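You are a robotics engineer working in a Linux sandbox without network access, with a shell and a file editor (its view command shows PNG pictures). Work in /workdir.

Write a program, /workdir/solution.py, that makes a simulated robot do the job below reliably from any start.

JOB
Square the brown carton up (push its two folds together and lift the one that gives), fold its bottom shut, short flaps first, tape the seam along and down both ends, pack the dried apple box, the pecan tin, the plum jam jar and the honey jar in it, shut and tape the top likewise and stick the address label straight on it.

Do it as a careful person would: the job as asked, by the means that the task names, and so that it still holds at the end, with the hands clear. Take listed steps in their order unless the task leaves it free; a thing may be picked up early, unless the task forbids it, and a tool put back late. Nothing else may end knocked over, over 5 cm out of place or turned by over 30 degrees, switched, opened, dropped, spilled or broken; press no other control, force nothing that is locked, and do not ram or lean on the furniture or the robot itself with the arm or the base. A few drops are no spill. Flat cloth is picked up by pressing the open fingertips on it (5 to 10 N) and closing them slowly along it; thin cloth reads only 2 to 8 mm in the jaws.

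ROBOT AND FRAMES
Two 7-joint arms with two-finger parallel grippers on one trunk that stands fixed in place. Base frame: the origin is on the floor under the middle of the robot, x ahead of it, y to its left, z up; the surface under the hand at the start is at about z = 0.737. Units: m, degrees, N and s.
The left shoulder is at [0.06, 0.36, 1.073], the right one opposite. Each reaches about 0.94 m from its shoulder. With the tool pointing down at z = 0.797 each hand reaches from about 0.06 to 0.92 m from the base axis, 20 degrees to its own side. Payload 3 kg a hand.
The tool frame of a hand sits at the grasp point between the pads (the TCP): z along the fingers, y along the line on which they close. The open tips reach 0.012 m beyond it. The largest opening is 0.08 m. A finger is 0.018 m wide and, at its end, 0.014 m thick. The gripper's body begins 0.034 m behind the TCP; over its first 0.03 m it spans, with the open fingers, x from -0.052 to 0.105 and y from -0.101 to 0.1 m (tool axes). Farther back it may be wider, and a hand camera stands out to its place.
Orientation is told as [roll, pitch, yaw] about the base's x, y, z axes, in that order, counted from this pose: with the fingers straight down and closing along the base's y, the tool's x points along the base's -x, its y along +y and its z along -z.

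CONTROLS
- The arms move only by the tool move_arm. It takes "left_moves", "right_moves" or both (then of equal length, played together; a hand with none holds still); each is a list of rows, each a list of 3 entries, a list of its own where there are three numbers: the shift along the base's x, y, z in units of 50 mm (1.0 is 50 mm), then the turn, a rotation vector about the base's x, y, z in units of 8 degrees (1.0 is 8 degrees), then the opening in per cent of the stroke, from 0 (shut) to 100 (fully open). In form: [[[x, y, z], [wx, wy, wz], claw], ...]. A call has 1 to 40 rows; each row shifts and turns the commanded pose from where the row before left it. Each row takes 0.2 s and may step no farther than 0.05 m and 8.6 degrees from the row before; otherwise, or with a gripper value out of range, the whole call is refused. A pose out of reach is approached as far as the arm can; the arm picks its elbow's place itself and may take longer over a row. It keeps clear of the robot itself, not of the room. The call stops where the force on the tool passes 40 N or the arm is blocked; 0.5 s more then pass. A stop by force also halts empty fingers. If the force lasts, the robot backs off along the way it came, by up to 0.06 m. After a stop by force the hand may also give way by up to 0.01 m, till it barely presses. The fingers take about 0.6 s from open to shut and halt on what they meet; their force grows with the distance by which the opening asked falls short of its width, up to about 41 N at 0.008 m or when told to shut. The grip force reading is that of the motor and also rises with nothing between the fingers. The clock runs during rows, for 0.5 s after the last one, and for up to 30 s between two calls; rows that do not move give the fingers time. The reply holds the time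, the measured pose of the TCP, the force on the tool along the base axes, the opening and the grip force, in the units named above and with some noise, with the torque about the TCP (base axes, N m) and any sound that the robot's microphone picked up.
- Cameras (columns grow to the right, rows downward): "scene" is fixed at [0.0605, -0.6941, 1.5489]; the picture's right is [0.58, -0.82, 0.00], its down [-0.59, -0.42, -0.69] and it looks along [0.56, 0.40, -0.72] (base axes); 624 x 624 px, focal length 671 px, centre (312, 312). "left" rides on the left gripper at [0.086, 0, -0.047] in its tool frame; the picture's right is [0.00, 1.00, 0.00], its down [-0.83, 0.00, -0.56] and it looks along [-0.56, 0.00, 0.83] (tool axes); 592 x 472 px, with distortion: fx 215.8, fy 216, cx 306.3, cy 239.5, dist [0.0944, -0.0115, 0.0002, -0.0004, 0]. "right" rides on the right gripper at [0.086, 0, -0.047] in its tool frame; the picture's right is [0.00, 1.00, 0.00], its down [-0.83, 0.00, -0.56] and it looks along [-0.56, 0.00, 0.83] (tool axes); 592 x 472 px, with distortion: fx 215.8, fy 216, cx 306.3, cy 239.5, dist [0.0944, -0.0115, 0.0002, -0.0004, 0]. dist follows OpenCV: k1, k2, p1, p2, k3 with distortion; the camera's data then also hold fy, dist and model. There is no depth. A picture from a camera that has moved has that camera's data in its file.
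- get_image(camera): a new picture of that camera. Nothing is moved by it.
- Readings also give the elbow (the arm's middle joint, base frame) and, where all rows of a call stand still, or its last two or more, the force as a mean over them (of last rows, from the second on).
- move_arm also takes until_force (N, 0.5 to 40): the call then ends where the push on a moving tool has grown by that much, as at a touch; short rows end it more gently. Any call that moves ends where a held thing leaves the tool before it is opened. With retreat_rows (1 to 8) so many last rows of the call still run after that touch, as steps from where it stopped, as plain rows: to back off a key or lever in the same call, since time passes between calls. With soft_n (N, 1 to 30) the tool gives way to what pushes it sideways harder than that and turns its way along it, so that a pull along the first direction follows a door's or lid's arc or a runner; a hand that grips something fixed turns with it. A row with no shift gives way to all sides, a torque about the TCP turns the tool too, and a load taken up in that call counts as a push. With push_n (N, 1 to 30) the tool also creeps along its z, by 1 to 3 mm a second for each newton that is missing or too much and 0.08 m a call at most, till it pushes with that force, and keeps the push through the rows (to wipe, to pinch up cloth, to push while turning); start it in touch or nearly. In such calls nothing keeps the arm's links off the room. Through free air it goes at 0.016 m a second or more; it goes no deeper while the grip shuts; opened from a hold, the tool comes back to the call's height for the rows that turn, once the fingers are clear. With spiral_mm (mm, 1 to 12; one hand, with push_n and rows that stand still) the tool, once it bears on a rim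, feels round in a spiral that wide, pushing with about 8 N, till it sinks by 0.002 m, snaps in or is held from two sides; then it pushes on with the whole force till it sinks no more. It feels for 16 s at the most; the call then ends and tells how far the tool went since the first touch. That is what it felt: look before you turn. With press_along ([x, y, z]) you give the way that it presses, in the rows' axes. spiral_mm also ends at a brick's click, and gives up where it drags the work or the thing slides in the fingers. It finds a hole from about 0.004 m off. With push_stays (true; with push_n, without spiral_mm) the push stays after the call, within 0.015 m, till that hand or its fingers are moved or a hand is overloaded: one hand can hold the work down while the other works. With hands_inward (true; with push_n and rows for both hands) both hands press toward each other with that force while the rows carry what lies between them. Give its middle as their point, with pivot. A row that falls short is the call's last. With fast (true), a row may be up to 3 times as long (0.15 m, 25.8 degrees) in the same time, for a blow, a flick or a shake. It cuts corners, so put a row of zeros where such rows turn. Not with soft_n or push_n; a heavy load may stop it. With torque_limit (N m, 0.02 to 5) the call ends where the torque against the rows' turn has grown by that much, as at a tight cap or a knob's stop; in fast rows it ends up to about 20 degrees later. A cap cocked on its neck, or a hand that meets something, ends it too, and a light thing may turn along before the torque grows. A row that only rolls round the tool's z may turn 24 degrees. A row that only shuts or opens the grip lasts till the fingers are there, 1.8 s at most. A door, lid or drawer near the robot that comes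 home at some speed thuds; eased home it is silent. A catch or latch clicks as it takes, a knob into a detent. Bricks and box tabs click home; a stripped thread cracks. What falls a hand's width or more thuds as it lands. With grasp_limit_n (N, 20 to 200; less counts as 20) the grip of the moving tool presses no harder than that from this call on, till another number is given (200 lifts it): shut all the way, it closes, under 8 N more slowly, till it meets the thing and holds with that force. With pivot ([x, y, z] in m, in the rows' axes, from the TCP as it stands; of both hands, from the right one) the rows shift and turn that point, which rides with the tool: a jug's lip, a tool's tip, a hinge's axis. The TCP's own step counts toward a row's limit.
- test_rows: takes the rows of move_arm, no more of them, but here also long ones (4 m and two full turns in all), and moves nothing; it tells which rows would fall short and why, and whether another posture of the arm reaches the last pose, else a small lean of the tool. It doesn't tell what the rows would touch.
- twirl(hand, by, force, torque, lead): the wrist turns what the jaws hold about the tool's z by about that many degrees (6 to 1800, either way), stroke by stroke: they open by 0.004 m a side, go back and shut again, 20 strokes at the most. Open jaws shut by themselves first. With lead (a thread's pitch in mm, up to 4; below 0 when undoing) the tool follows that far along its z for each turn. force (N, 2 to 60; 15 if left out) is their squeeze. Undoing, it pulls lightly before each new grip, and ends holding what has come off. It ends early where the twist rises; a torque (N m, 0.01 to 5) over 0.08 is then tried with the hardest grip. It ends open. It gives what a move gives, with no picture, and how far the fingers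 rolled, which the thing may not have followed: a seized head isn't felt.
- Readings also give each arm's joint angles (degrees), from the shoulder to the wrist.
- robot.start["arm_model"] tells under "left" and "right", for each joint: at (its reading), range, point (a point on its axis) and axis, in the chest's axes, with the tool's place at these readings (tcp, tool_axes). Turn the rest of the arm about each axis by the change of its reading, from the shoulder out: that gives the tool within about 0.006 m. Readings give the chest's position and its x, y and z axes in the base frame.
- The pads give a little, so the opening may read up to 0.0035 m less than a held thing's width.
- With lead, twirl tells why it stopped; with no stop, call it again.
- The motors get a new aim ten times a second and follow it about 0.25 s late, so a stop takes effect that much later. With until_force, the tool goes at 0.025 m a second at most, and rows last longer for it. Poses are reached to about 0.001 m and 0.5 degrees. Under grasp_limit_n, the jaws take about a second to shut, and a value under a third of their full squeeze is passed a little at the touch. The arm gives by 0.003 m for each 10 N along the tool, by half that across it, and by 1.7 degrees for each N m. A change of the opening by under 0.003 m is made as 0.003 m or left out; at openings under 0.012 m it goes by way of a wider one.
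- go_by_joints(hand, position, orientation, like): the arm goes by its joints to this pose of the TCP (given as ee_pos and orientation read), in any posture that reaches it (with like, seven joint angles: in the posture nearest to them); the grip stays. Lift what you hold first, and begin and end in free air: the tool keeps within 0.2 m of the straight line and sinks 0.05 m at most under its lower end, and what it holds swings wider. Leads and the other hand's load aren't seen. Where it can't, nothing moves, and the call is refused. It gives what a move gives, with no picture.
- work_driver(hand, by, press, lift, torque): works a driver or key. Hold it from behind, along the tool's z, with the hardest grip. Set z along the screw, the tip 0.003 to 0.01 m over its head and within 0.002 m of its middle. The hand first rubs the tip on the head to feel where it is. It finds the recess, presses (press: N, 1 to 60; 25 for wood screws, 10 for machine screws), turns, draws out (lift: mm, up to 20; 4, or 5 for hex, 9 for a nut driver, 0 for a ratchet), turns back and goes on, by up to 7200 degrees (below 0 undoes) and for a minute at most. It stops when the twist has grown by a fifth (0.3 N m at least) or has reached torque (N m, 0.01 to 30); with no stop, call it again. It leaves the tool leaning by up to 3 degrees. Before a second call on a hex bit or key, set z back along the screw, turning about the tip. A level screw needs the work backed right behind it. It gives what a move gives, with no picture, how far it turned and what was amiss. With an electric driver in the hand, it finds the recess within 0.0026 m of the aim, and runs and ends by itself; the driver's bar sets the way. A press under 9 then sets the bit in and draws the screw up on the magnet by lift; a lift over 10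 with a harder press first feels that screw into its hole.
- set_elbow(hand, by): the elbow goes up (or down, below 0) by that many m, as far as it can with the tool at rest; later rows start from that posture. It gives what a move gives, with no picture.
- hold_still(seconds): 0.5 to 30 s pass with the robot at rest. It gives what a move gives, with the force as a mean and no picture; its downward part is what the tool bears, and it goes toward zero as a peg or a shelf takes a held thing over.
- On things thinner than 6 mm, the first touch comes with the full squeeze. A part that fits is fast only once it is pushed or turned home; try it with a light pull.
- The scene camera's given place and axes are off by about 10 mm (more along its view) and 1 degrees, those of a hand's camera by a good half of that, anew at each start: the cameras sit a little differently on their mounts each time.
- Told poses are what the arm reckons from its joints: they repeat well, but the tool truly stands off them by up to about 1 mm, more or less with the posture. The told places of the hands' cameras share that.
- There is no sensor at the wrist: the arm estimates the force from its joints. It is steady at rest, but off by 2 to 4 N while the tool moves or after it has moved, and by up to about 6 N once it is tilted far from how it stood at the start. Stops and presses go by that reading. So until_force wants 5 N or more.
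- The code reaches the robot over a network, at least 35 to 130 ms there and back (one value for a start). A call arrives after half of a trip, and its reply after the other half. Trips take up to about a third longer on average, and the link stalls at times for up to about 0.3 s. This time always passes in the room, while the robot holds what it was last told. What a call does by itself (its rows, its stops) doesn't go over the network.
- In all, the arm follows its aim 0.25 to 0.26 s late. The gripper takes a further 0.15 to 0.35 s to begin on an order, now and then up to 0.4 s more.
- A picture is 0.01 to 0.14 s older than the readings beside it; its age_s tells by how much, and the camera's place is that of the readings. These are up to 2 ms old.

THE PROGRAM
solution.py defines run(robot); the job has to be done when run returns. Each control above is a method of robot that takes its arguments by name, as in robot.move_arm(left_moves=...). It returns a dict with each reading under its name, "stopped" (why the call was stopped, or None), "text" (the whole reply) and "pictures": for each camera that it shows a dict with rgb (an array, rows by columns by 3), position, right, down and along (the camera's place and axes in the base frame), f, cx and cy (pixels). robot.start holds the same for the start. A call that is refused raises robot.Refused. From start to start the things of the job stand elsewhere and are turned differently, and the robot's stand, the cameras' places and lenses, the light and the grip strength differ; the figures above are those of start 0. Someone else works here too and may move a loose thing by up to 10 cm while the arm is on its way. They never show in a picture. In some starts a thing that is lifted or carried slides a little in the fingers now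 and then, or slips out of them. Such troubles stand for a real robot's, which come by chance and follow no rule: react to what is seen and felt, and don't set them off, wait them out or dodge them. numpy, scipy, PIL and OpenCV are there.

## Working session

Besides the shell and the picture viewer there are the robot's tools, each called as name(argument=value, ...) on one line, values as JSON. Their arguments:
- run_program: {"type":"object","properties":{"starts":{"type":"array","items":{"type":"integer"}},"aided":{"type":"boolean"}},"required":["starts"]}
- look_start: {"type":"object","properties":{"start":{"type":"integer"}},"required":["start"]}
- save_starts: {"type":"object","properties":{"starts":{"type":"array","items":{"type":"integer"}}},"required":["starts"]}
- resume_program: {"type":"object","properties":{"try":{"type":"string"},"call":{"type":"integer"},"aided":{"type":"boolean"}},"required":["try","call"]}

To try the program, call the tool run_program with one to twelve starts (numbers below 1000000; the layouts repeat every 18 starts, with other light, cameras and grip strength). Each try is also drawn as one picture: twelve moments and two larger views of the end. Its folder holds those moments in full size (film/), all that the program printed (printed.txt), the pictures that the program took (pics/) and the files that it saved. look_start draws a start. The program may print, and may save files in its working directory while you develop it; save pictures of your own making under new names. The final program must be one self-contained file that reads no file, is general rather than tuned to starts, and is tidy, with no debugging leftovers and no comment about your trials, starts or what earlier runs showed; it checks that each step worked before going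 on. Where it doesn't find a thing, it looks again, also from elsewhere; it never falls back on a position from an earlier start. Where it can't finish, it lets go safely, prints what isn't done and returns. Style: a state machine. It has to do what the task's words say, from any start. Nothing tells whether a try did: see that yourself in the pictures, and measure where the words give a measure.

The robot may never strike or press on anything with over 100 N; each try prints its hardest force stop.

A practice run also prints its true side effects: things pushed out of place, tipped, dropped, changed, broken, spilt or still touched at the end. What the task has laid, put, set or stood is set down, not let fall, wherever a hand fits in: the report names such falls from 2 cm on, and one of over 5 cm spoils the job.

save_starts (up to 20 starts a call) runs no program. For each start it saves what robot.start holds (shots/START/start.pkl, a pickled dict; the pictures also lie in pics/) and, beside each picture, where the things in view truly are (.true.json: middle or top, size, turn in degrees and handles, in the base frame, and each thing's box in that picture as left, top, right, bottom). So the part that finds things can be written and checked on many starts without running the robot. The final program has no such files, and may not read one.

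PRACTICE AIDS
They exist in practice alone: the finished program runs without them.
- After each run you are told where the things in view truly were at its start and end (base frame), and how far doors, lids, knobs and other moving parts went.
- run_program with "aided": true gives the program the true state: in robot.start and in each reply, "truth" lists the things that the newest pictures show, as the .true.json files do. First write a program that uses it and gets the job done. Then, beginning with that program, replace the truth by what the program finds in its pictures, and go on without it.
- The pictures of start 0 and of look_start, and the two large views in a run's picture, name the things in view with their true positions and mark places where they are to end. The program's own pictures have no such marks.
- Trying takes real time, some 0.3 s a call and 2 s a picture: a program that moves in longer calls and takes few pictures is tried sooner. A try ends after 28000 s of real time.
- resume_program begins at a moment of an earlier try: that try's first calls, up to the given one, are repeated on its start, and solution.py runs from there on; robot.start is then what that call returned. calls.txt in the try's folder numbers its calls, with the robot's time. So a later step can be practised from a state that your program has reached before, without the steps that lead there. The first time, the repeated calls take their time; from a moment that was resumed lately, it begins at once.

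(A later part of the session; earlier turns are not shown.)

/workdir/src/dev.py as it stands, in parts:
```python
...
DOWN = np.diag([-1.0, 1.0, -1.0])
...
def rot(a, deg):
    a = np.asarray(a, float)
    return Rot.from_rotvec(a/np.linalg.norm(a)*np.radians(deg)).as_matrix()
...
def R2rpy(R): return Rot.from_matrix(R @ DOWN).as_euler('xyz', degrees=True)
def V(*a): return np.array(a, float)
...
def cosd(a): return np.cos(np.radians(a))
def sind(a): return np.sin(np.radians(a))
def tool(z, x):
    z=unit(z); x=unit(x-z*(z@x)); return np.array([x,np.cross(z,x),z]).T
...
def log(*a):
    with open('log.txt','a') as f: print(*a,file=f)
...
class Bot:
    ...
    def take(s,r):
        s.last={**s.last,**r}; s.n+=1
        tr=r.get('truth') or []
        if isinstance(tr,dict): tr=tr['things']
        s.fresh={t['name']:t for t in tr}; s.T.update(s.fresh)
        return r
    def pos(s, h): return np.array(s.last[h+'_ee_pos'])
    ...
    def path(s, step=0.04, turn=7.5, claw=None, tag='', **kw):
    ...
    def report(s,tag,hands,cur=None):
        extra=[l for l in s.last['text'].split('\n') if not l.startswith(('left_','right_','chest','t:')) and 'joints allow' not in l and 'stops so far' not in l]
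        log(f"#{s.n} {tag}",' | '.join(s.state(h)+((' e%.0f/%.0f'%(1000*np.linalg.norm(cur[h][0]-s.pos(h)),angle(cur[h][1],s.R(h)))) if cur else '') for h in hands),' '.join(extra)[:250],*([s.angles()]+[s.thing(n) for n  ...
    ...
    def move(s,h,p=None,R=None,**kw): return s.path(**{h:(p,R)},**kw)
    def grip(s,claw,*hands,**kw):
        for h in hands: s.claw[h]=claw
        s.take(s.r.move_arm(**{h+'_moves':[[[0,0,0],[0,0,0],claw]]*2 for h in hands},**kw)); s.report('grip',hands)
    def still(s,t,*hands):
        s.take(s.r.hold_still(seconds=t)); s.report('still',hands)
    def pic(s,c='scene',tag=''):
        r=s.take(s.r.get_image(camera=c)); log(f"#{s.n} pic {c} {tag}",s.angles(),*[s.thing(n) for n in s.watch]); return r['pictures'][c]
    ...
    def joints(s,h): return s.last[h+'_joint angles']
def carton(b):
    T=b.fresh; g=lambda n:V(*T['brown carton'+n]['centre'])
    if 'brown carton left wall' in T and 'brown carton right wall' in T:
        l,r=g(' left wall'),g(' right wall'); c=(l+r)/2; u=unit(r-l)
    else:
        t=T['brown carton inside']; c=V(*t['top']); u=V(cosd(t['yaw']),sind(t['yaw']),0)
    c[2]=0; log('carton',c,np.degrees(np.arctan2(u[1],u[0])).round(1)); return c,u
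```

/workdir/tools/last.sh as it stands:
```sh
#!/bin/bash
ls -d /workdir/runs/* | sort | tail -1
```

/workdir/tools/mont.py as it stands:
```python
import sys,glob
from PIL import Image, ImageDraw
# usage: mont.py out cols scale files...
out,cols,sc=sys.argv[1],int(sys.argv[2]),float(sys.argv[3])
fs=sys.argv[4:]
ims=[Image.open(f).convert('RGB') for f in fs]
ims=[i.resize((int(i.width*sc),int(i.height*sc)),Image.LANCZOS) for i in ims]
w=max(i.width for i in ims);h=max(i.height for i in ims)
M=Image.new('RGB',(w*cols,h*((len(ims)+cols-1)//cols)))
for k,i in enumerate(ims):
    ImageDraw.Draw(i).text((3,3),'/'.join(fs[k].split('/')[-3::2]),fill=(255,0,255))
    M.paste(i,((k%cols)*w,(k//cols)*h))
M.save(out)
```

```bash
cd /workdir && D=$(tools/last.sh); cat $D/log.txt | sed 's/ w80.1//g; s/ o[-0-9,]* / /g; s/[a-z]*=90 //g' | cut -c1-220; tail -1 $D/calls.txt; python3 tools/mont.py view/a.png 2 1 $(ls $D/pics/*.png | tail -2)
```

```text
#1 pic scene  ftf=1 ltf=1 lw=89 rw=89 carton:[0.572, -0.351, 0.874] y0 t90
#2  R 657,-263,1120 F5.7,0.6,12.6 w22.4 e1/0 heard: rip, rip ftf=1 ltf=1 lw=89 rw=89 carton:[0.572, -0.351, 0.874] y0 t90
#3  L 522,-264,954 F-0.6,-0.6,1.2 e16/1  ftf=1 ltf=1 lw=89 rw=89 carton:[0.572, -0.35, 0.874] y0 t90
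#4  L 519,-114,985 F0.3,-0.5,1.0 e1/0  ftf=1 ltf=1 lw=89 rw=89 carton:[0.572, -0.351, 0.874] y0 t90
#5  L 572,-193,976 F-1.7,-1.2,-1.4 e2/0  ftf=1 ltf=1 lw=89 rw=89 carton:[0.572, -0.351, 0.874] y0 t90
#6  L 570,-195,941 F-1.2,-3.1,5.2 e3/1  ftf=1 ltf=1 lw=89 rw=89 carton:[0.572, -0.351, 0.874] y0 t90
#7  L 571,-195,940 F-1.6,-2.5,21.6 e1/0  ftf=1 ltf=1 lw=89 rw=89 carton:[0.572, -0.351, 0.874] y0 t90
#8 pic left  ftf=1 ltf=1 lw=89 rw=89 carton:[0.572, -0.351, 0.874] y0 t90
#9  R 281,-268,1027 F5.7,-0.5,0.7 w21.8 e6/3 heard: rip, rip, rip, rip ftf=1 ltf=1 lw=89 rw=89 carton:[0.572, -0.351, 0.874] y0 t90
[10.4, 43.4, 41.8, 98.4, 58.7, 18.7, 72.3] [-8.4, -26.0, -25.3, 173.9, 57.3, 96.8, -41.7]
#10  R 270,-266,1024 F-0.2,-0.1,-4.2 w22.1 e2/2 heard: rip ftf=1 ltf=1 lw=89 rw=89 carton:[0.572, -0.351, 0.874] y0 t90
#11  R 267,-267,1004 F-5.4,-1.8,-5.3 w22.1 e2/1 heard: rip ftf=1 ltf=1 lw=89 rw=89 carton:[0.572, -0.351, 0.874] y0 t90
#12  R 267,-266,968 F-4.7,1.3,-5.0 w22.1 e1/0  ftf=1 ltf=1 lw=89 rw=89 carton:[0.573, -0.351, 0.874] y1 t90
#13 pic scene  ftf=1 ltf=1 lw=89 rw=89 carton:[0.573, -0.351, 0.874] y1 t90
#14 30 R 287,-267,996 F-5.0,-0.8,-7.3 w22.1 e1/0  ftf=1 ltf=1 lw=89 rw=89 carton:[0.573, -0.351, 0.874] y1 t90
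#15 40 R 312,-266,1022 F-3.2,-0.8,-6.5 w22.1 e1/0  ftf=1 ltf=1 lw=89 rw=89 carton:[0.573, -0.351, 0.874] y1 t90
#16 50 R 339,-266,1040 F-2.4,1.1,-5.2 w22.1 e1/0 heard: snap ftf=1 ltf=1 lw=89 rw=89 carton:[0.573, -0.351, 0.874] y1 t90
#17 55 R 352,-266,1049 F-3.9,-1.8,-8.4 w22.1 e1/0  ftf=1 ltf=1 lw=89 rw=89 carton:[0.573, -0.35, 0.874] y1 t90
#18 60 R 368,-265,1056 F-8.9,-0.8,1.5 w22.1 e2/0  ltf=1 lw=89 rw=89 carton:[0.577, -0.349, 0.874] y1 t90
#19 65 R 385,-266,1061 F-10.2,0.0,2.3 w22.1 e1/1  ltf=1 lw=89 rw=89 carton:[0.584, -0.349, 0.874] y1 t90
#20 70 R 401,-266,1066 F-13.3,-1.1,12.2 w23.2 e2/0  ltf=1 lw=89 rw=89 carton:[0.584, -0.348, 0.874] y1 t90
#21 80 R 437,-265,1073 F-14.7,-0.8,29.0 w25.2 e5/0  ltf=1 lw=89 rw=89 carton:[0.584, -0.348, 0.874] y1 t90
#22 pic scene  ltf=1 lw=89 rw=89 carton:[0.584, -0.348, 0.874] y1 t90
#23  R 412,-265,1062 F-5.3,0.1,12.9 w22.7 e5/1  ltf=1 lw=89 rw=89 carton:[0.584, -0.348, 0.874] y1 t90
#24  R 382,-267,1168 F2.2,0.2,-6.9 w22.1 e5/1  ltf=1 lw=89 rw=89 carton:[0.584, -0.349, 0.874] y1 t90
#25  L 571,-194,1030 F-0.3,-1.2,-1.0 e10/1  ltf=1 lw=89 rw=89 carton:[0.584, -0.349, 0.874] y1 t90
#26  R 449,-550,1101 F0.0,0.8,-5.3 w22.1 e1/0  ltf=1 lw=89 rw=89 carton:[0.584, -0.349, 0.874] y1 t90
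#27 pic scene  ltf=1 lw=89 rw=89 carton:[0.584, -0.349, 0.874] y1 t90
#28  L 487,-211,986 F-0.3,-4.8,0.2 e134/45 left hand out of reach, approached as far as the arm can: row 5 (row 5: joint 5 at its end (1 is at the shoulder); short by 0.008 m and 3.0 degrees) ltf=1 lw=89 rw=89 carton:[0.
#29 pic left  ltf=1 lw=89 rw=89 carton:[0.584, -0.349, 0.874] y1 t90
207 493.0 s get_image
```

View /workdir/view/a.png

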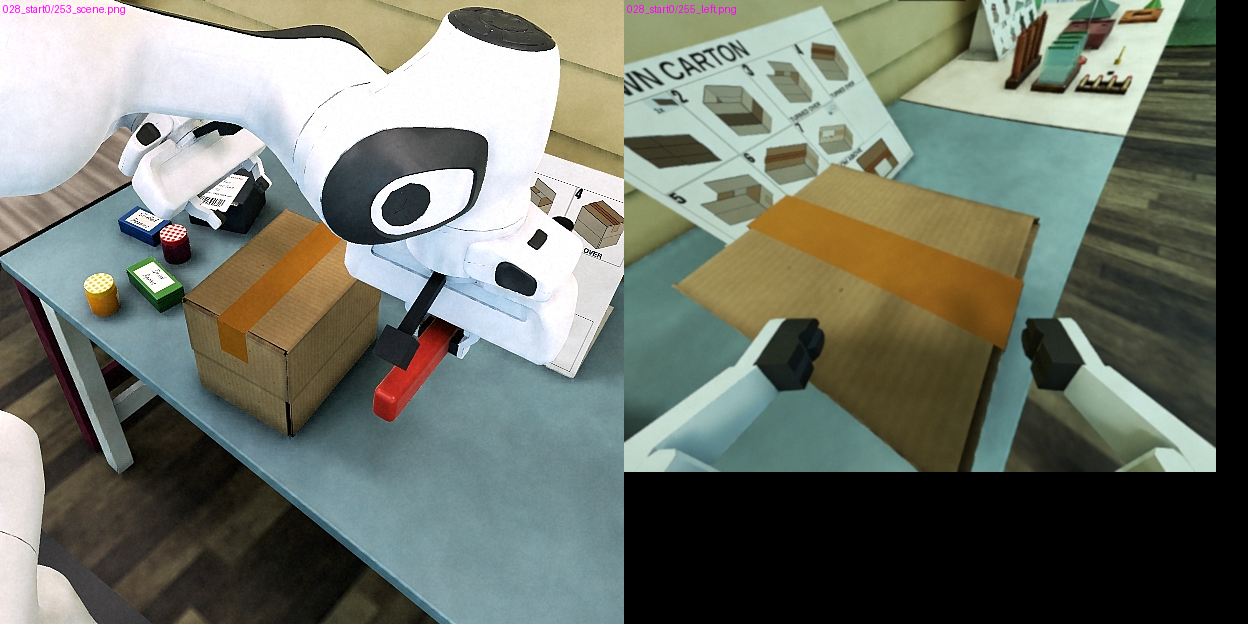

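```bash
cd /workdir
cat > exp/e16.py <<'EOF'
def run(robot):
    b=Bot(robot); b.verbose=True; b.claw['right']=0; z0=0.737
    b.move('left',b.pos('left')+Z*0.08); b.move('left',V(0.5,-0.02,1.05),DOWN)
    c=V(0.584,-0.607,0.766); gx=V(cosd(-16),sind(-16),0); gy=np.cross(Z,gx); R=tool(-Z,-gx); p=c-0.052*gx-0.0175*gy
    b.move('right',p+Z*0.25,R); b.move('right',p+Z*0.02,R); b.move('right',p,R,step=0.005); b.grip(60,'right'); b.move('right',p+Z*0.25,R)
    b.pic(); C,u=carton(b); f=np.cross(Z,u)
    # carton frame: centre of bounding box
    C[2]=z0+0.093; up=0.012
    def both(c,ph,gap,g=12):
        Q=rot(f,ph); d={}
        for h,s in (('left',1),('right',-1)):
            n=-s*f; x=Q@(-Z); l=g*cosd(ph)
            R=tool(n*cosd(l)+x*sind(l),x)
            d[h]=(c+Q@(Z*up)-n*(0.089+gap+0.009*abs(sind(l)))-R[:,2]*0.012,R)
        return d
    for h in H:
        p,R=both(C+Z*0.2,0,0.06)[h]
        like=[40,55,-15,85,105,75,-135] if h=='left' else [-12,35,-20,115,75,98,-155]
        b.take(robot.go_by_joints(hand=h,position=p.tolist(),orientation=R2rpy(R).tolist(),like=like)); b.report('gbj',[h]); log(b.joints(h))
    b.path(**both(C,0,0.02),claw=60,step=0.03); b.pic(); log(b.joints('left'),b.joints('right'))
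    b.path(**both(C,0,0),step=0.005)
    k=dict(push_n=10,hands_inward=True)
    b.path(left=[(None,None)]*8,right=[(None,None)]*8,**k)
    d={h:b.pos(h)-both(C,0,0)[h][0] for h in H}; log(d)
    seq=[both(C+Z*(0.124*sind(ph)+0.093*abs(cosd(ph))-0.093+0.015)-f*0.03*ph/180,ph,0) for ph in np.linspace(0,180,25)]
    b.path(**{h:[(q[h][0]+d[h],q[h][1]) for q in seq] for h in H},step=0.025,turn=8.3,**k)
    b.path(**{h:(b.pos(h)-Z*0.015,None) for h in H},step=0.004,**k); b.pic(); log(b.joints('left'),b.joints('right'))
    b.path(left=(b.pos('left')+f*0.04,None),right=(b.pos('right')-f*0.04,None),step=0.02)
    b.path(**{h:(b.pos(h)+Z*0.2,None) for h in H})
    b.path(left=(V(0.55,-0.1,1.05),DOWN),right=(V(0.55,-0.5,1.05),DOWN)); b.pic()
    C,u=carton(b); u=u*np.sign(u[0]); f=np.cross(Z,u); C[2]=z0+0.097
    def at(s,r,a,lean):
        R=tool(-s*f*sind(lean)-Z*cosd(lean),s*f)
        P=C+s*f*(0.085-r*sind(a))+Z*r*cosd(a); N=-(s*f*cosd(a)+Z*sind(a))
        return (P-R[:,2]*0.012+N*0.009*abs(N@R[:,0]),R)
    def go(r,aa,lean=5,**k): b.path(right=[at(-1,r,a,lean) for a in aa],left=[at(1,r,a,lean) for a in aa],step=0.015,**k)
    b.claw=dict(left=100,right=100)
    go(0.15,(-30,),15); go(0.12,(7,),10); go(0.06,(14,),10); b.pic(); log(b.joints('left'),b.joints('right'))
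    go(0.06,(0,-15,-30,-45,-60,-75,-85)); b.still(6,*H); go(0.06,(-60,-40,-25)); go(0.16,(-25,)); b.pic()
EOF
cat src/dev.py exp/e16.py > solution.py
```

```text
(no output)
```

resume_program(try="028_start0", call=207, aided=true)

```text
start 0: the program ran to its end; ended at 554 s after 30 calls; force stops 0; side effects: none; picture: runs/029_start0/film.png
truly, at the start (base frame, m): brown carton middle [0.626, -0.223, 0.739], turned -100.0 degrees; dried apple box middle [0.572, 0.027, 0.754], turned -103.0 degrees; brown carton inside top [0.582, -0.215, 0.826], turned -100.0 degrees; pecan tin middle [0.679, 0.162, 0.752], turned -87.0 degrees; plum jam jar middle [0.661, 0.063, 0.766], turned 106.0 degrees; honey jar middle [0.492, 0.071, 0.766], turned 81.0 degrees; address label middle [0.788, 0.063, 0.812], turned -72.0 degrees; brown carton back wall middle [0.596, -0.39, 0.749], turned to 178.0 degrees (shut 90.0, open 0.0); brown carton back bottom flap middle [0.503, -0.374, 0.749], turned to 0.0 degrees (shut 90.0, open 0.0); brown carton right wall middle [0.59, -0.425, 0.742], turned to 2.0 degrees (shut 90.0, open 0.0); brown carton right bottom flap middle [0.501, -0.409, 0.742], turned to -0.0 degrees (shut 90.0, open 0.0); brown carton back top flap middle [0.688, -0.407, 0.749], turned to 0.0 degrees (shut 90.0, open 0.0); brown carton front bottom flap middle [0.533, -0.207, 0.739], turned to 0.0 degrees (shut 90.0, open 0.0); brown carton left wall middle [0.632, -0.189, 0.746], turned to 2.0 degrees (shut 90.0, open 0.0); brown carton right top flap middle [0.678, -0.441, 0.742], turned to -0.0 degrees (shut 90.0, open 0.0); brown carton left bottom flap middle [0.543, -0.173, 0.746], turned to 0.0 degrees (shut 90.0,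 open 0.0)
truly, at the end (base frame, m): brown carton middle [0.584, -0.379, 0.79], turned -180.0 degrees; dried apple box middle [0.572, 0.028, 0.754], turned -104.0 degrees; brown carton inside top [0.583, -0.292, 0.745], turned -180.0 degrees; pecan tin middle [0.679, 0.162, 0.752], turned -87.0 degrees; plum jam jar middle [0.661, 0.063, 0.766], turned 106.0 degrees; honey jar middle [0.492, 0.071, 0.766], turned 81.0 degrees; address label middle [0.788, 0.063, 0.812], turned -72.0 degrees; brown carton back top flap middle [0.583, -0.171, 0.867], turned to -52.1 degrees (shut 90.0, open 0.0); brown carton front top flap middle [0.584, -0.413, 0.867], turned to -51.7 degrees (shut 90.0, open 0.0); brown carton back wall middle [0.583, -0.205, 0.79], turned to 90.1 degrees (shut 90.0, open 0.0); brown carton left top flap middle [0.704, -0.292, 0.88], turned to 1.1 degrees (shut 90.0, open 0.0); brown carton right top flap middle [0.462, -0.293, 0.88], turned to 0.0 degrees (shut 90.0, open 0.0); brown carton back bottom flap middle [0.583, -0.249, 0.739], turned to 90.2 degrees (shut 90.0, open 0.0); brown carton front bottom flap middle [0.584, -0.336, 0.739], turned to 90.2 degrees (shut 90.0, open 0.0); brown carton right wall middle [0.462, -0.293, 0.79], turned to 89.9 degrees (shut 90.0, open 0.0); brown carton left wall middle [0.705, -0.292, 0.79], turned to 89.9 degrees (shut 90.0, open 0.0)
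truly, parts that move: brown carton back wall turns from 90 (shut) to 0 (open) degrees: 178 at the start, 90.1 to 178 on the way, 90.1 at the end; brown carton back bottom flap turns from 90 (shut) to 0 (open) degrees: 0 at the start, 0 to 90.3 on the way, 90.2 at the end; brown carton right wall turns from 90 (shut) to 0 (open) degrees: 2 at the start, 2 to 89.9 on the way, 89.9 at the end; brown carton right bottom flap turns from 90 (shut) to 0 (open) degrees: -0 at the start, -0 to 90 on the way, 90 at the end; brown carton back top flap turns from 90 (shut) to 0 (open) degrees: 0 at the start, -90 to 1.1 on the way, -52.1 at the end; brown carton front bottom flap turns from 90 (shut) to 0 (open) degrees: 0 at the start, 0 to 90.3 on the way, 90.2 at the end; brown carton left wall turns from 90 (shut) to 0 (open) degrees: 2 at the start, 2 to 89.9 on the way, 89.9 at the end; brown carton right top flap turns from 90 (shut) to 0 (open) degrees: -0 at the start, -0 to -0 on the way, 0 at the end
```

```bash
cd /workdir && D=$(tools/last.sh); cat $D/log.txt | sed 's/ w80.1//g; s/ o[-0-9,]* / /g; s/[a-z]*=\(90\|89\) //g' | cut -c1-240 | tail -n +8; tail -1 $D/calls.txt; python3 tools/mont.py view/a.png 3 0.7 $(ls $D/pics/*.png | tail -5)
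```

```text
#8 pic scene  ltf=1 carton:[0.584, -0.349, 0.874] y1 t90
carton [ 0.582 -0.262  0.   ] 1.0
#9 gbj L 579,-100,1045 F-1.0,-3.1,-1.2  ltf=1 carton:[0.584, -0.349, 0.874] y1 t90
[70.4, 26.4, -44.8, 113.2, 113.4, 72.0, -128.3]
#10 gbj R 585,-425,1044 F3.1,-1.1,-2.1 w47.9  ltf=1 carton:[0.584, -0.349, 0.874] y1 t90
[-11.3, 21.8, -19.3, 109.6, 65.1, 107.9, -139.4]
#11  L 580,-139,845 F-1.1,-1.1,0.4 w47.9 e1/0 | R 584,-384,845 F2.6,-0.2,-0.4 w47.9 e1/0  ltf=1 carton:[0.584, -0.349, 0.874] y1 t90
#12 pic scene  ltf=1 carton:[0.584, -0.349, 0.874] y1 t90
[62.7, 52.2, -34.1, 102.7, 129.8, 78.3, -139.7] [-10.0, 42.5, -15.1, 108.4, 69.7, 98.6, -155.9]
#13  L 580,-160,845 F-0.4,-2.5,-1.8 w47.9 e1/0 | R 584,-364,844 F2.9,-1.8,-1.3 w47.9 e0/0  ltf=1 carton:[0.584, -0.349, 0.874] y1 t90
#14  L 582,-161,845 F-2.5,8.5,0.6 w47.9 e2/0 | R 584,-364,844 F4.1,-10.9,-0.4 w47.9 e0/0  ltf=1 carton:[0.584, -0.349, 0.874] y1 t90
{'left': array([ 0.0019, -0.0013,  0.0002]), 'right': array([-0.0002,  0.0005, -0.0003])}
#15  L 582,-190,833 F-3.8,10.5,-2.1 w48.2 e3/0 | R 584,-394,836 F3.6,-11.0,-1.1 w48.2 e1/1  ltf=1 carton:[0.584, -0.38, 0.801] y-180 t91
#16  L 583,-191,823 F-2.2,8.9,5.3 w48.2 e5/1 | R 585,-395,824 F0.6,-13.2,9.1 w47.9 e3/0  ltf=1 carton:[0.584, -0.38, 0.79] y-180 t90
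#17 pic scene  btf=1 carton:[0.584, -0.38, 0.79] y-180 t90
[39.3, 53.3, -2.3, 90.4, 116.6, 60.0, 33.8] [-7.2, 46.5, -19.4, 106.3, 72.3, 100.7, 21.8]
#18  L 580,-156,820 F-2.2,-2.8,-1.4 w47.9 e7/1 | R 584,-428,820 F2.8,1.2,-1.6 w47.9 e9/1  btf=1 carton:[0.584, -0.38, 0.79] y-180 t90
#19  L 581,-157,1020 F-1.0,-3.1,-2.5 w47.9 e1/0 | R 584,-427,1020 F0.7,-1.2,-0.3 w47.9 e1/0  btf=1 carton:[0.584, -0.38, 0.79] y-180 t90
#20  L 550,-101,1050 F-1.3,0.4,-0.1 w47.9 e1/0 | R 550,-501,1051 F0.9,-0.8,-1.0 w47.9 e1/0  btf=1 carton:[0.584, -0.38, 0.79] y-180 t90
#21 pic scene  btf=1 ltf=1 carton:[0.584, -0.38, 0.79] y-180 t90
carton [ 0.5835 -0.293   0.    ] -179.5
#22  L 581,-137,980 F0.2,-0.4,0.1 e1/0 | R 585,-449,980 F1.1,-0.9,-0.5 e1/0  btf=1 ltf=1 carton:[0.584, -0.38, 0.79] y-180 t90
#23  L 582,-229,964 F-0.5,0.7,0.2 e1/0 | R 584,-356,964 F0.9,-2.4,-1.7 e1/0  btf=1 ltf=1 carton:[0.584, -0.38, 0.79] y-180 t90
#24  L 584,-229,903 F-0.4,0.0,0.4 e1/0 | R 583,-358,902 F-0.5,-1.1,0.8 e1/0  btf=1 ltf=1 carton:[0.584, -0.38, 0.79] y-180 t90
#25 pic scene  btf=1 carton:[0.584, -0.38, 0.79] y-180 t90
[48.2, 51.1, -1.5, 67.5, 9.6, 54.4, -47.5] [16.5, 11.8, -18.1, 131.6, 21.6, 39.6, -109.0]
#26  L 582,-148,856 F0.2,-3.2,5.6 e3/0 | R 586,-438,855 F0.0,2.4,4.9 e3/0  btf=-89 ftf=-89 carton:[0.584, -0.38, 0.79] y-180 t90
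#27 still L 582,-148,856 F0.4,-3.4,5.2 | R 586,-438,855 F0.6,2.7,4.8  btf=-90 ftf=-89 carton:[0.584, -0.38, 0.79] y-180 t90
#28  L 582,-188,900 F-0.3,0.1,1.4 e4/0 | R 584,-398,902 F-0.6,-0.9,-1.0 e3/0  btf=-52 ftf=-51 carton:[0.584, -0.379, 0.79] y-180 t90
#29  L 583,-147,995 F-1.0,0.1,0.5 e1/0 | R 585,-439,995 F0.5,-1.5,-4.6 e1/0  btf=-52 ftf=-51 carton:[0.584, -0.379, 0.79] y-180 t90
#30 pic scene  btf=-52 ftf=-51 ltf=1 carton:[0.584, -0.379, 0.79] y-180 t90
237 553.9 s get_image
```

View /workdir/view/a.png

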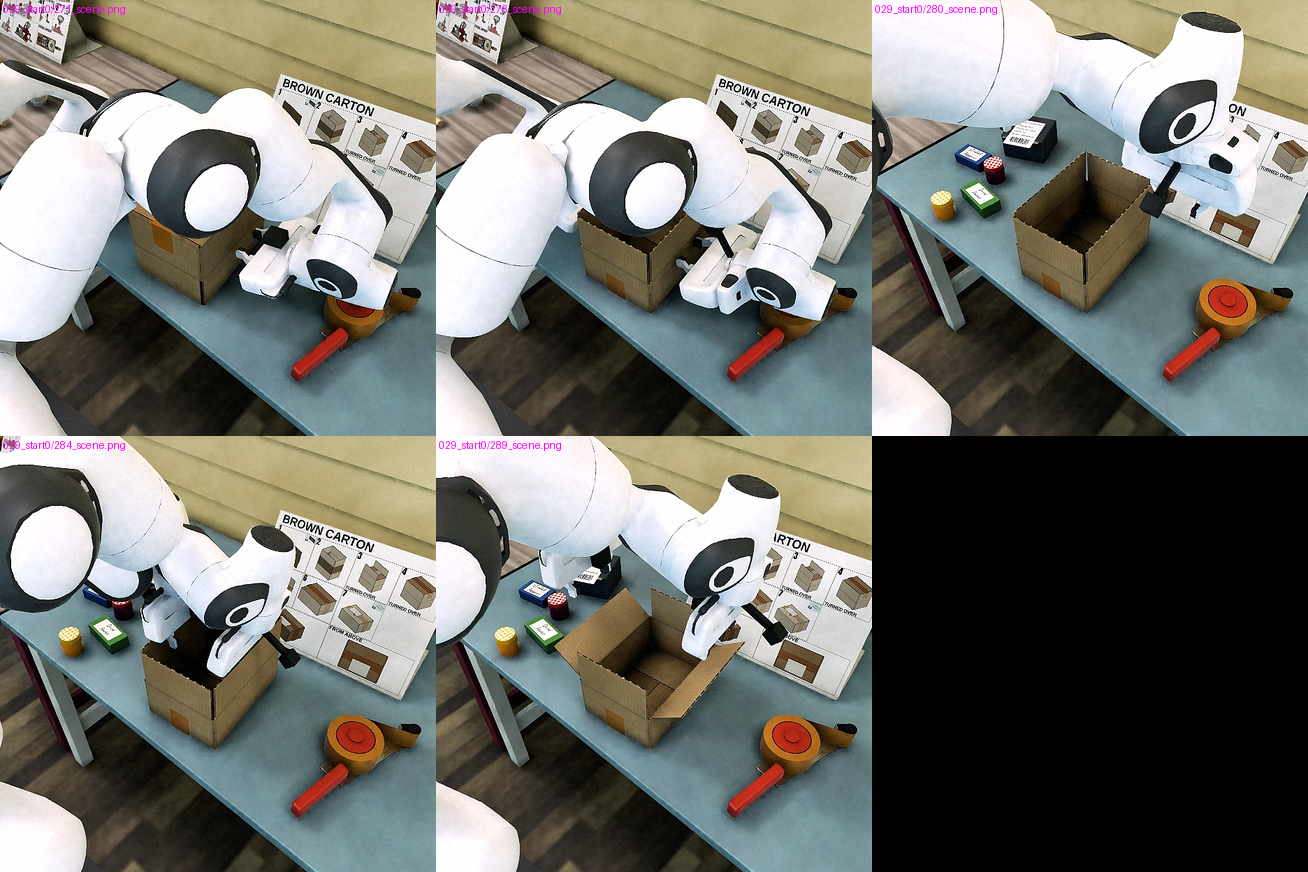

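```bash
cd /workdir; ls; ls exp tools src runs | head -100; cat src/dev.py
```

```text
exp
pics
runs
shots
solution.py
src
start0
tools
view
exp:
e1.py
e10.py
e11.py
e12.py
e13.py
e14.py
e15.py
e16.py
e2.py
e3.py
e4.py
e5.py
e6.py
e7.py
e8.py
e9.py

runs:
002_start0
003_start0
004_start0
005_start0
006_start0
007_start0
008_start0
009_start0
010_start0
011_start0
012_start0
013_start0
014_start0
015_start0
016_start0
017_start0
018_start0
019_start0
020_start0
021_start0
022_start0
023_start0
024_start0
025_start0
026_start0
027_start0
028_start0
029_start0

src:
base0.py
dev.py

tools:
cam.py
last.sh
mont.py
truth.py
import numpy as np, cv2, json, pickle, os
from scipy.spatial.transform import Rotation as Rot
np.set_printoptions(precision=4, suppress=True, linewidth=200)
DOWN = np.diag([-1.0, 1.0, -1.0])
X,Y,Z = np.eye(3)
def rot(a, deg):
    a = np.asarray(a, float)
    return Rot.from_rotvec(a/np.linalg.norm(a)*np.radians(deg)).as_matrix()
def rpy2R(o): return Rot.from_euler('xyz', o, degrees=True).as_matrix() @ DOWN
def R2rpy(R): return Rot.from_matrix(R @ DOWN).as_euler('xyz', degrees=True)
def V(*a): return np.array(a, float)
def unit(v): return np.array(v,float)/np.linalg.norm(v)
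def cosd(a): return np.cos(np.radians(a))
def sind(a): return np.sin(np.radians(a))
def tool(z, x):
    z=unit(z); x=unit(x-z*(z@x)); return np.array([x,np.cross(z,x),z]).T
def angle(A,B): return np.degrees(Rot.from_matrix(A@B.T).magnitude())
CAM = V(0.086,0,-0.047)
CAMR = np.array([[0,1,0],[-0.828,0,-0.561],[-0.561,0,0.828]]).T
def look_pose(c, target, down_hint):
    a = unit(np.array(target,float)-c)
    d = np.array(down_hint,float); d = unit(d-a*(a@d))
    R = Rot.from_matrix(np.array([np.cross(d,a),d,a]).T @ CAMR.T).as_matrix()
    return np.array(c)-R@CAM, R
def log(*a):
    with open('log.txt','a') as f: print(*a,file=f)
H=('left','right')
class Bot:
    def __init__(s, robot):
        s.r = robot; s.last = robot.start; s.n=0; s.T={}
        s.claw = {h: min(100, robot.start[h+'_grip_width']/0.08*100) if robot.start[h+'_gripper_force']<8 else 0 for h in H}
        s.take(robot.start); s.n=0
    def take(s,r):
        s.last={**s.last,**r}; s.n+=1
        tr=r.get('truth') or []
        if isinstance(tr,dict): tr=tr['things']
        s.fresh={t['name']:t for t in tr}; s.T.update(s.fresh)
        return r
    def pos(s, h): return np.array(s.last[h+'_ee_pos'])
    def R(s, h): return rpy2R(s.last[h+'_orientation'])
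    def F(s, h): return np.array(s.last[h+'_force'])
    def state(s,h):
        l=s.last
        f=lambda v,k=1,d=0: ','.join('%.*f'%(d,x*k) for x in v)
        return f"{h[0].upper()} {f(l[h+'_ee_pos'],1000)} o{f(l[h+'_orientation'])} F{f(l[h+'_force'],1,1)} w{l[h+'_grip_width']*1000:.1f}"+(f" M{f(l[h+'_moment'],1,2)}" if s.moments else '')
    moments=False
    def angles(s):
        return ' '.join(''.join(w[0] for w in n.split()[2:])+'=%d'%t['now'] for n,t in sorted(s.fresh.items()) if 'now' in t and 'carton' in n and abs(t['now'])>=1 and 'back wall' not in n)
    def thing(s,n):
        t=s.fresh.get(n)
        return f"{n.split()[-1]}:{t['centre']} y{t['yaw']:.0f} t{t['tilt']}" if t else ''
    def path(s, step=0.04, turn=7.5, claw=None, tag='', **kw):
        P={h:kw.pop(h) for h in H if h in kw}
        P={h:([v] if isinstance(v,tuple) else list(v)) for h,v in P.items()}
        if claw is not None:
            for h in P: s.claw[h]=claw[h] if isinstance(claw,dict) else claw
        cur={h:(s.pos(h),s.R(h)) for h in P}; seq=[]
        for k in range(max(len(v) for v in P.values())):
            nx={h:P[h][min(k,len(P[h])-1)] for h in P}
            nx={h:(cur[h][0] if v[0] is None else np.array(v[0],float),cur[h][1] if v[1] is None else v[1]) for h,v in nx.items()}
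            n=int(max([1]+[np.ceil(np.linalg.norm(nx[h][0]-cur[h][0])/step-1e-6) for h in P]+[np.ceil(angle(nx[h][1],cur[h][1])/turn-1e-6) for h in P]))
            for i in range(1,n+1):
                seq.append({h:(cur[h][0]+(nx[h][0]-cur[h][0])*i/n, Rot.from_rotvec(Rot.from_matrix(nx[h][1]@cur[h][1].T).as_rotvec()*i/n).as_matrix()@cur[h][1]) for h in P})
            cur=nx
        for a in range(0,len(seq),40):
            rows={}
            for h in P:
                p,R=s.pos(h),s.R(h); rr=[]
                for q in seq[a:a+40]:
                    dp=(q[h][0]-p); dr=Rot.from_matrix(q[h][1]@R.T).as_rotvec()
                    dp*=min(1,0.0495/(np.linalg.norm(dp)+1e-9)); dr*=min(1,np.radians(8.5)/(np.linalg.norm(dr)+1e-9))
                    rr.append([(dp/0.05).tolist(),(np.degrees(dr)/8).tolist(),float(s.claw[h])]); p=p+dp; R=Rot.from_rotvec(dr).as_matrix()@R
                rows[h+'_moves']=rr
            s.take(s.r.move_arm(**rows,**kw))
            if s.last['stopped']: break
        s.report(tag,P,cur)
        return s.last
    def report(s,tag,hands,cur=None):
        extra=[l for l in s.last['text'].split('\n') if not l.startswith(('left_','right_','chest','t:')) and 'joints allow' not in l and 'stops so far' not in l]
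        log(f"#{s.n} {tag}",' | '.join(s.state(h)+((' e%.0f/%.0f'%(1000*np.linalg.norm(cur[h][0]-s.pos(h)),angle(cur[h][1],s.R(h)))) if cur else '') for h in hands),' '.join(extra)[:250],*([s.angles()]+[s.thing(n) for n in s.watch] if s.verbose else []))
    verbose=False
    def move(s,h,p=None,R=None,**kw): return s.path(**{h:(p,R)},**kw)
    def grip(s,claw,*hands,**kw):
        for h in hands: s.claw[h]=claw
        s.take(s.r.move_arm(**{h+'_moves':[[[0,0,0],[0,0,0],claw]]*2 for h in hands},**kw)); s.report('grip',hands)
    def still(s,t,*hands):
        s.take(s.r.hold_still(seconds=t)); s.report('still',hands)
    def pic(s,c='scene',tag=''):
        r=s.take(s.r.get_image(camera=c)); log(f"#{s.n} pic {c} {tag}",s.angles(),*[s.thing(n) for n in s.watch]); return r['pictures'][c]
    watch=['brown carton']
    def joints(s,h): return s.last[h+'_joint angles']
def carton(b):
    T=b.fresh; g=lambda n:V(*T['brown carton'+n]['centre'])
    if 'brown carton left wall' in T and 'brown carton right wall' in T:
        l,r=g(' left wall'),g(' right wall'); c=(l+r)/2; u=unit(r-l)
    else:
        t=T['brown carton inside']; c=V(*t['top']); u=V(cosd(t['yaw']),sind(t['yaw']),0)
    c[2]=0; log('carton',c,np.degrees(np.arctan2(u[1],u[0])).round(1)); return c,u
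```

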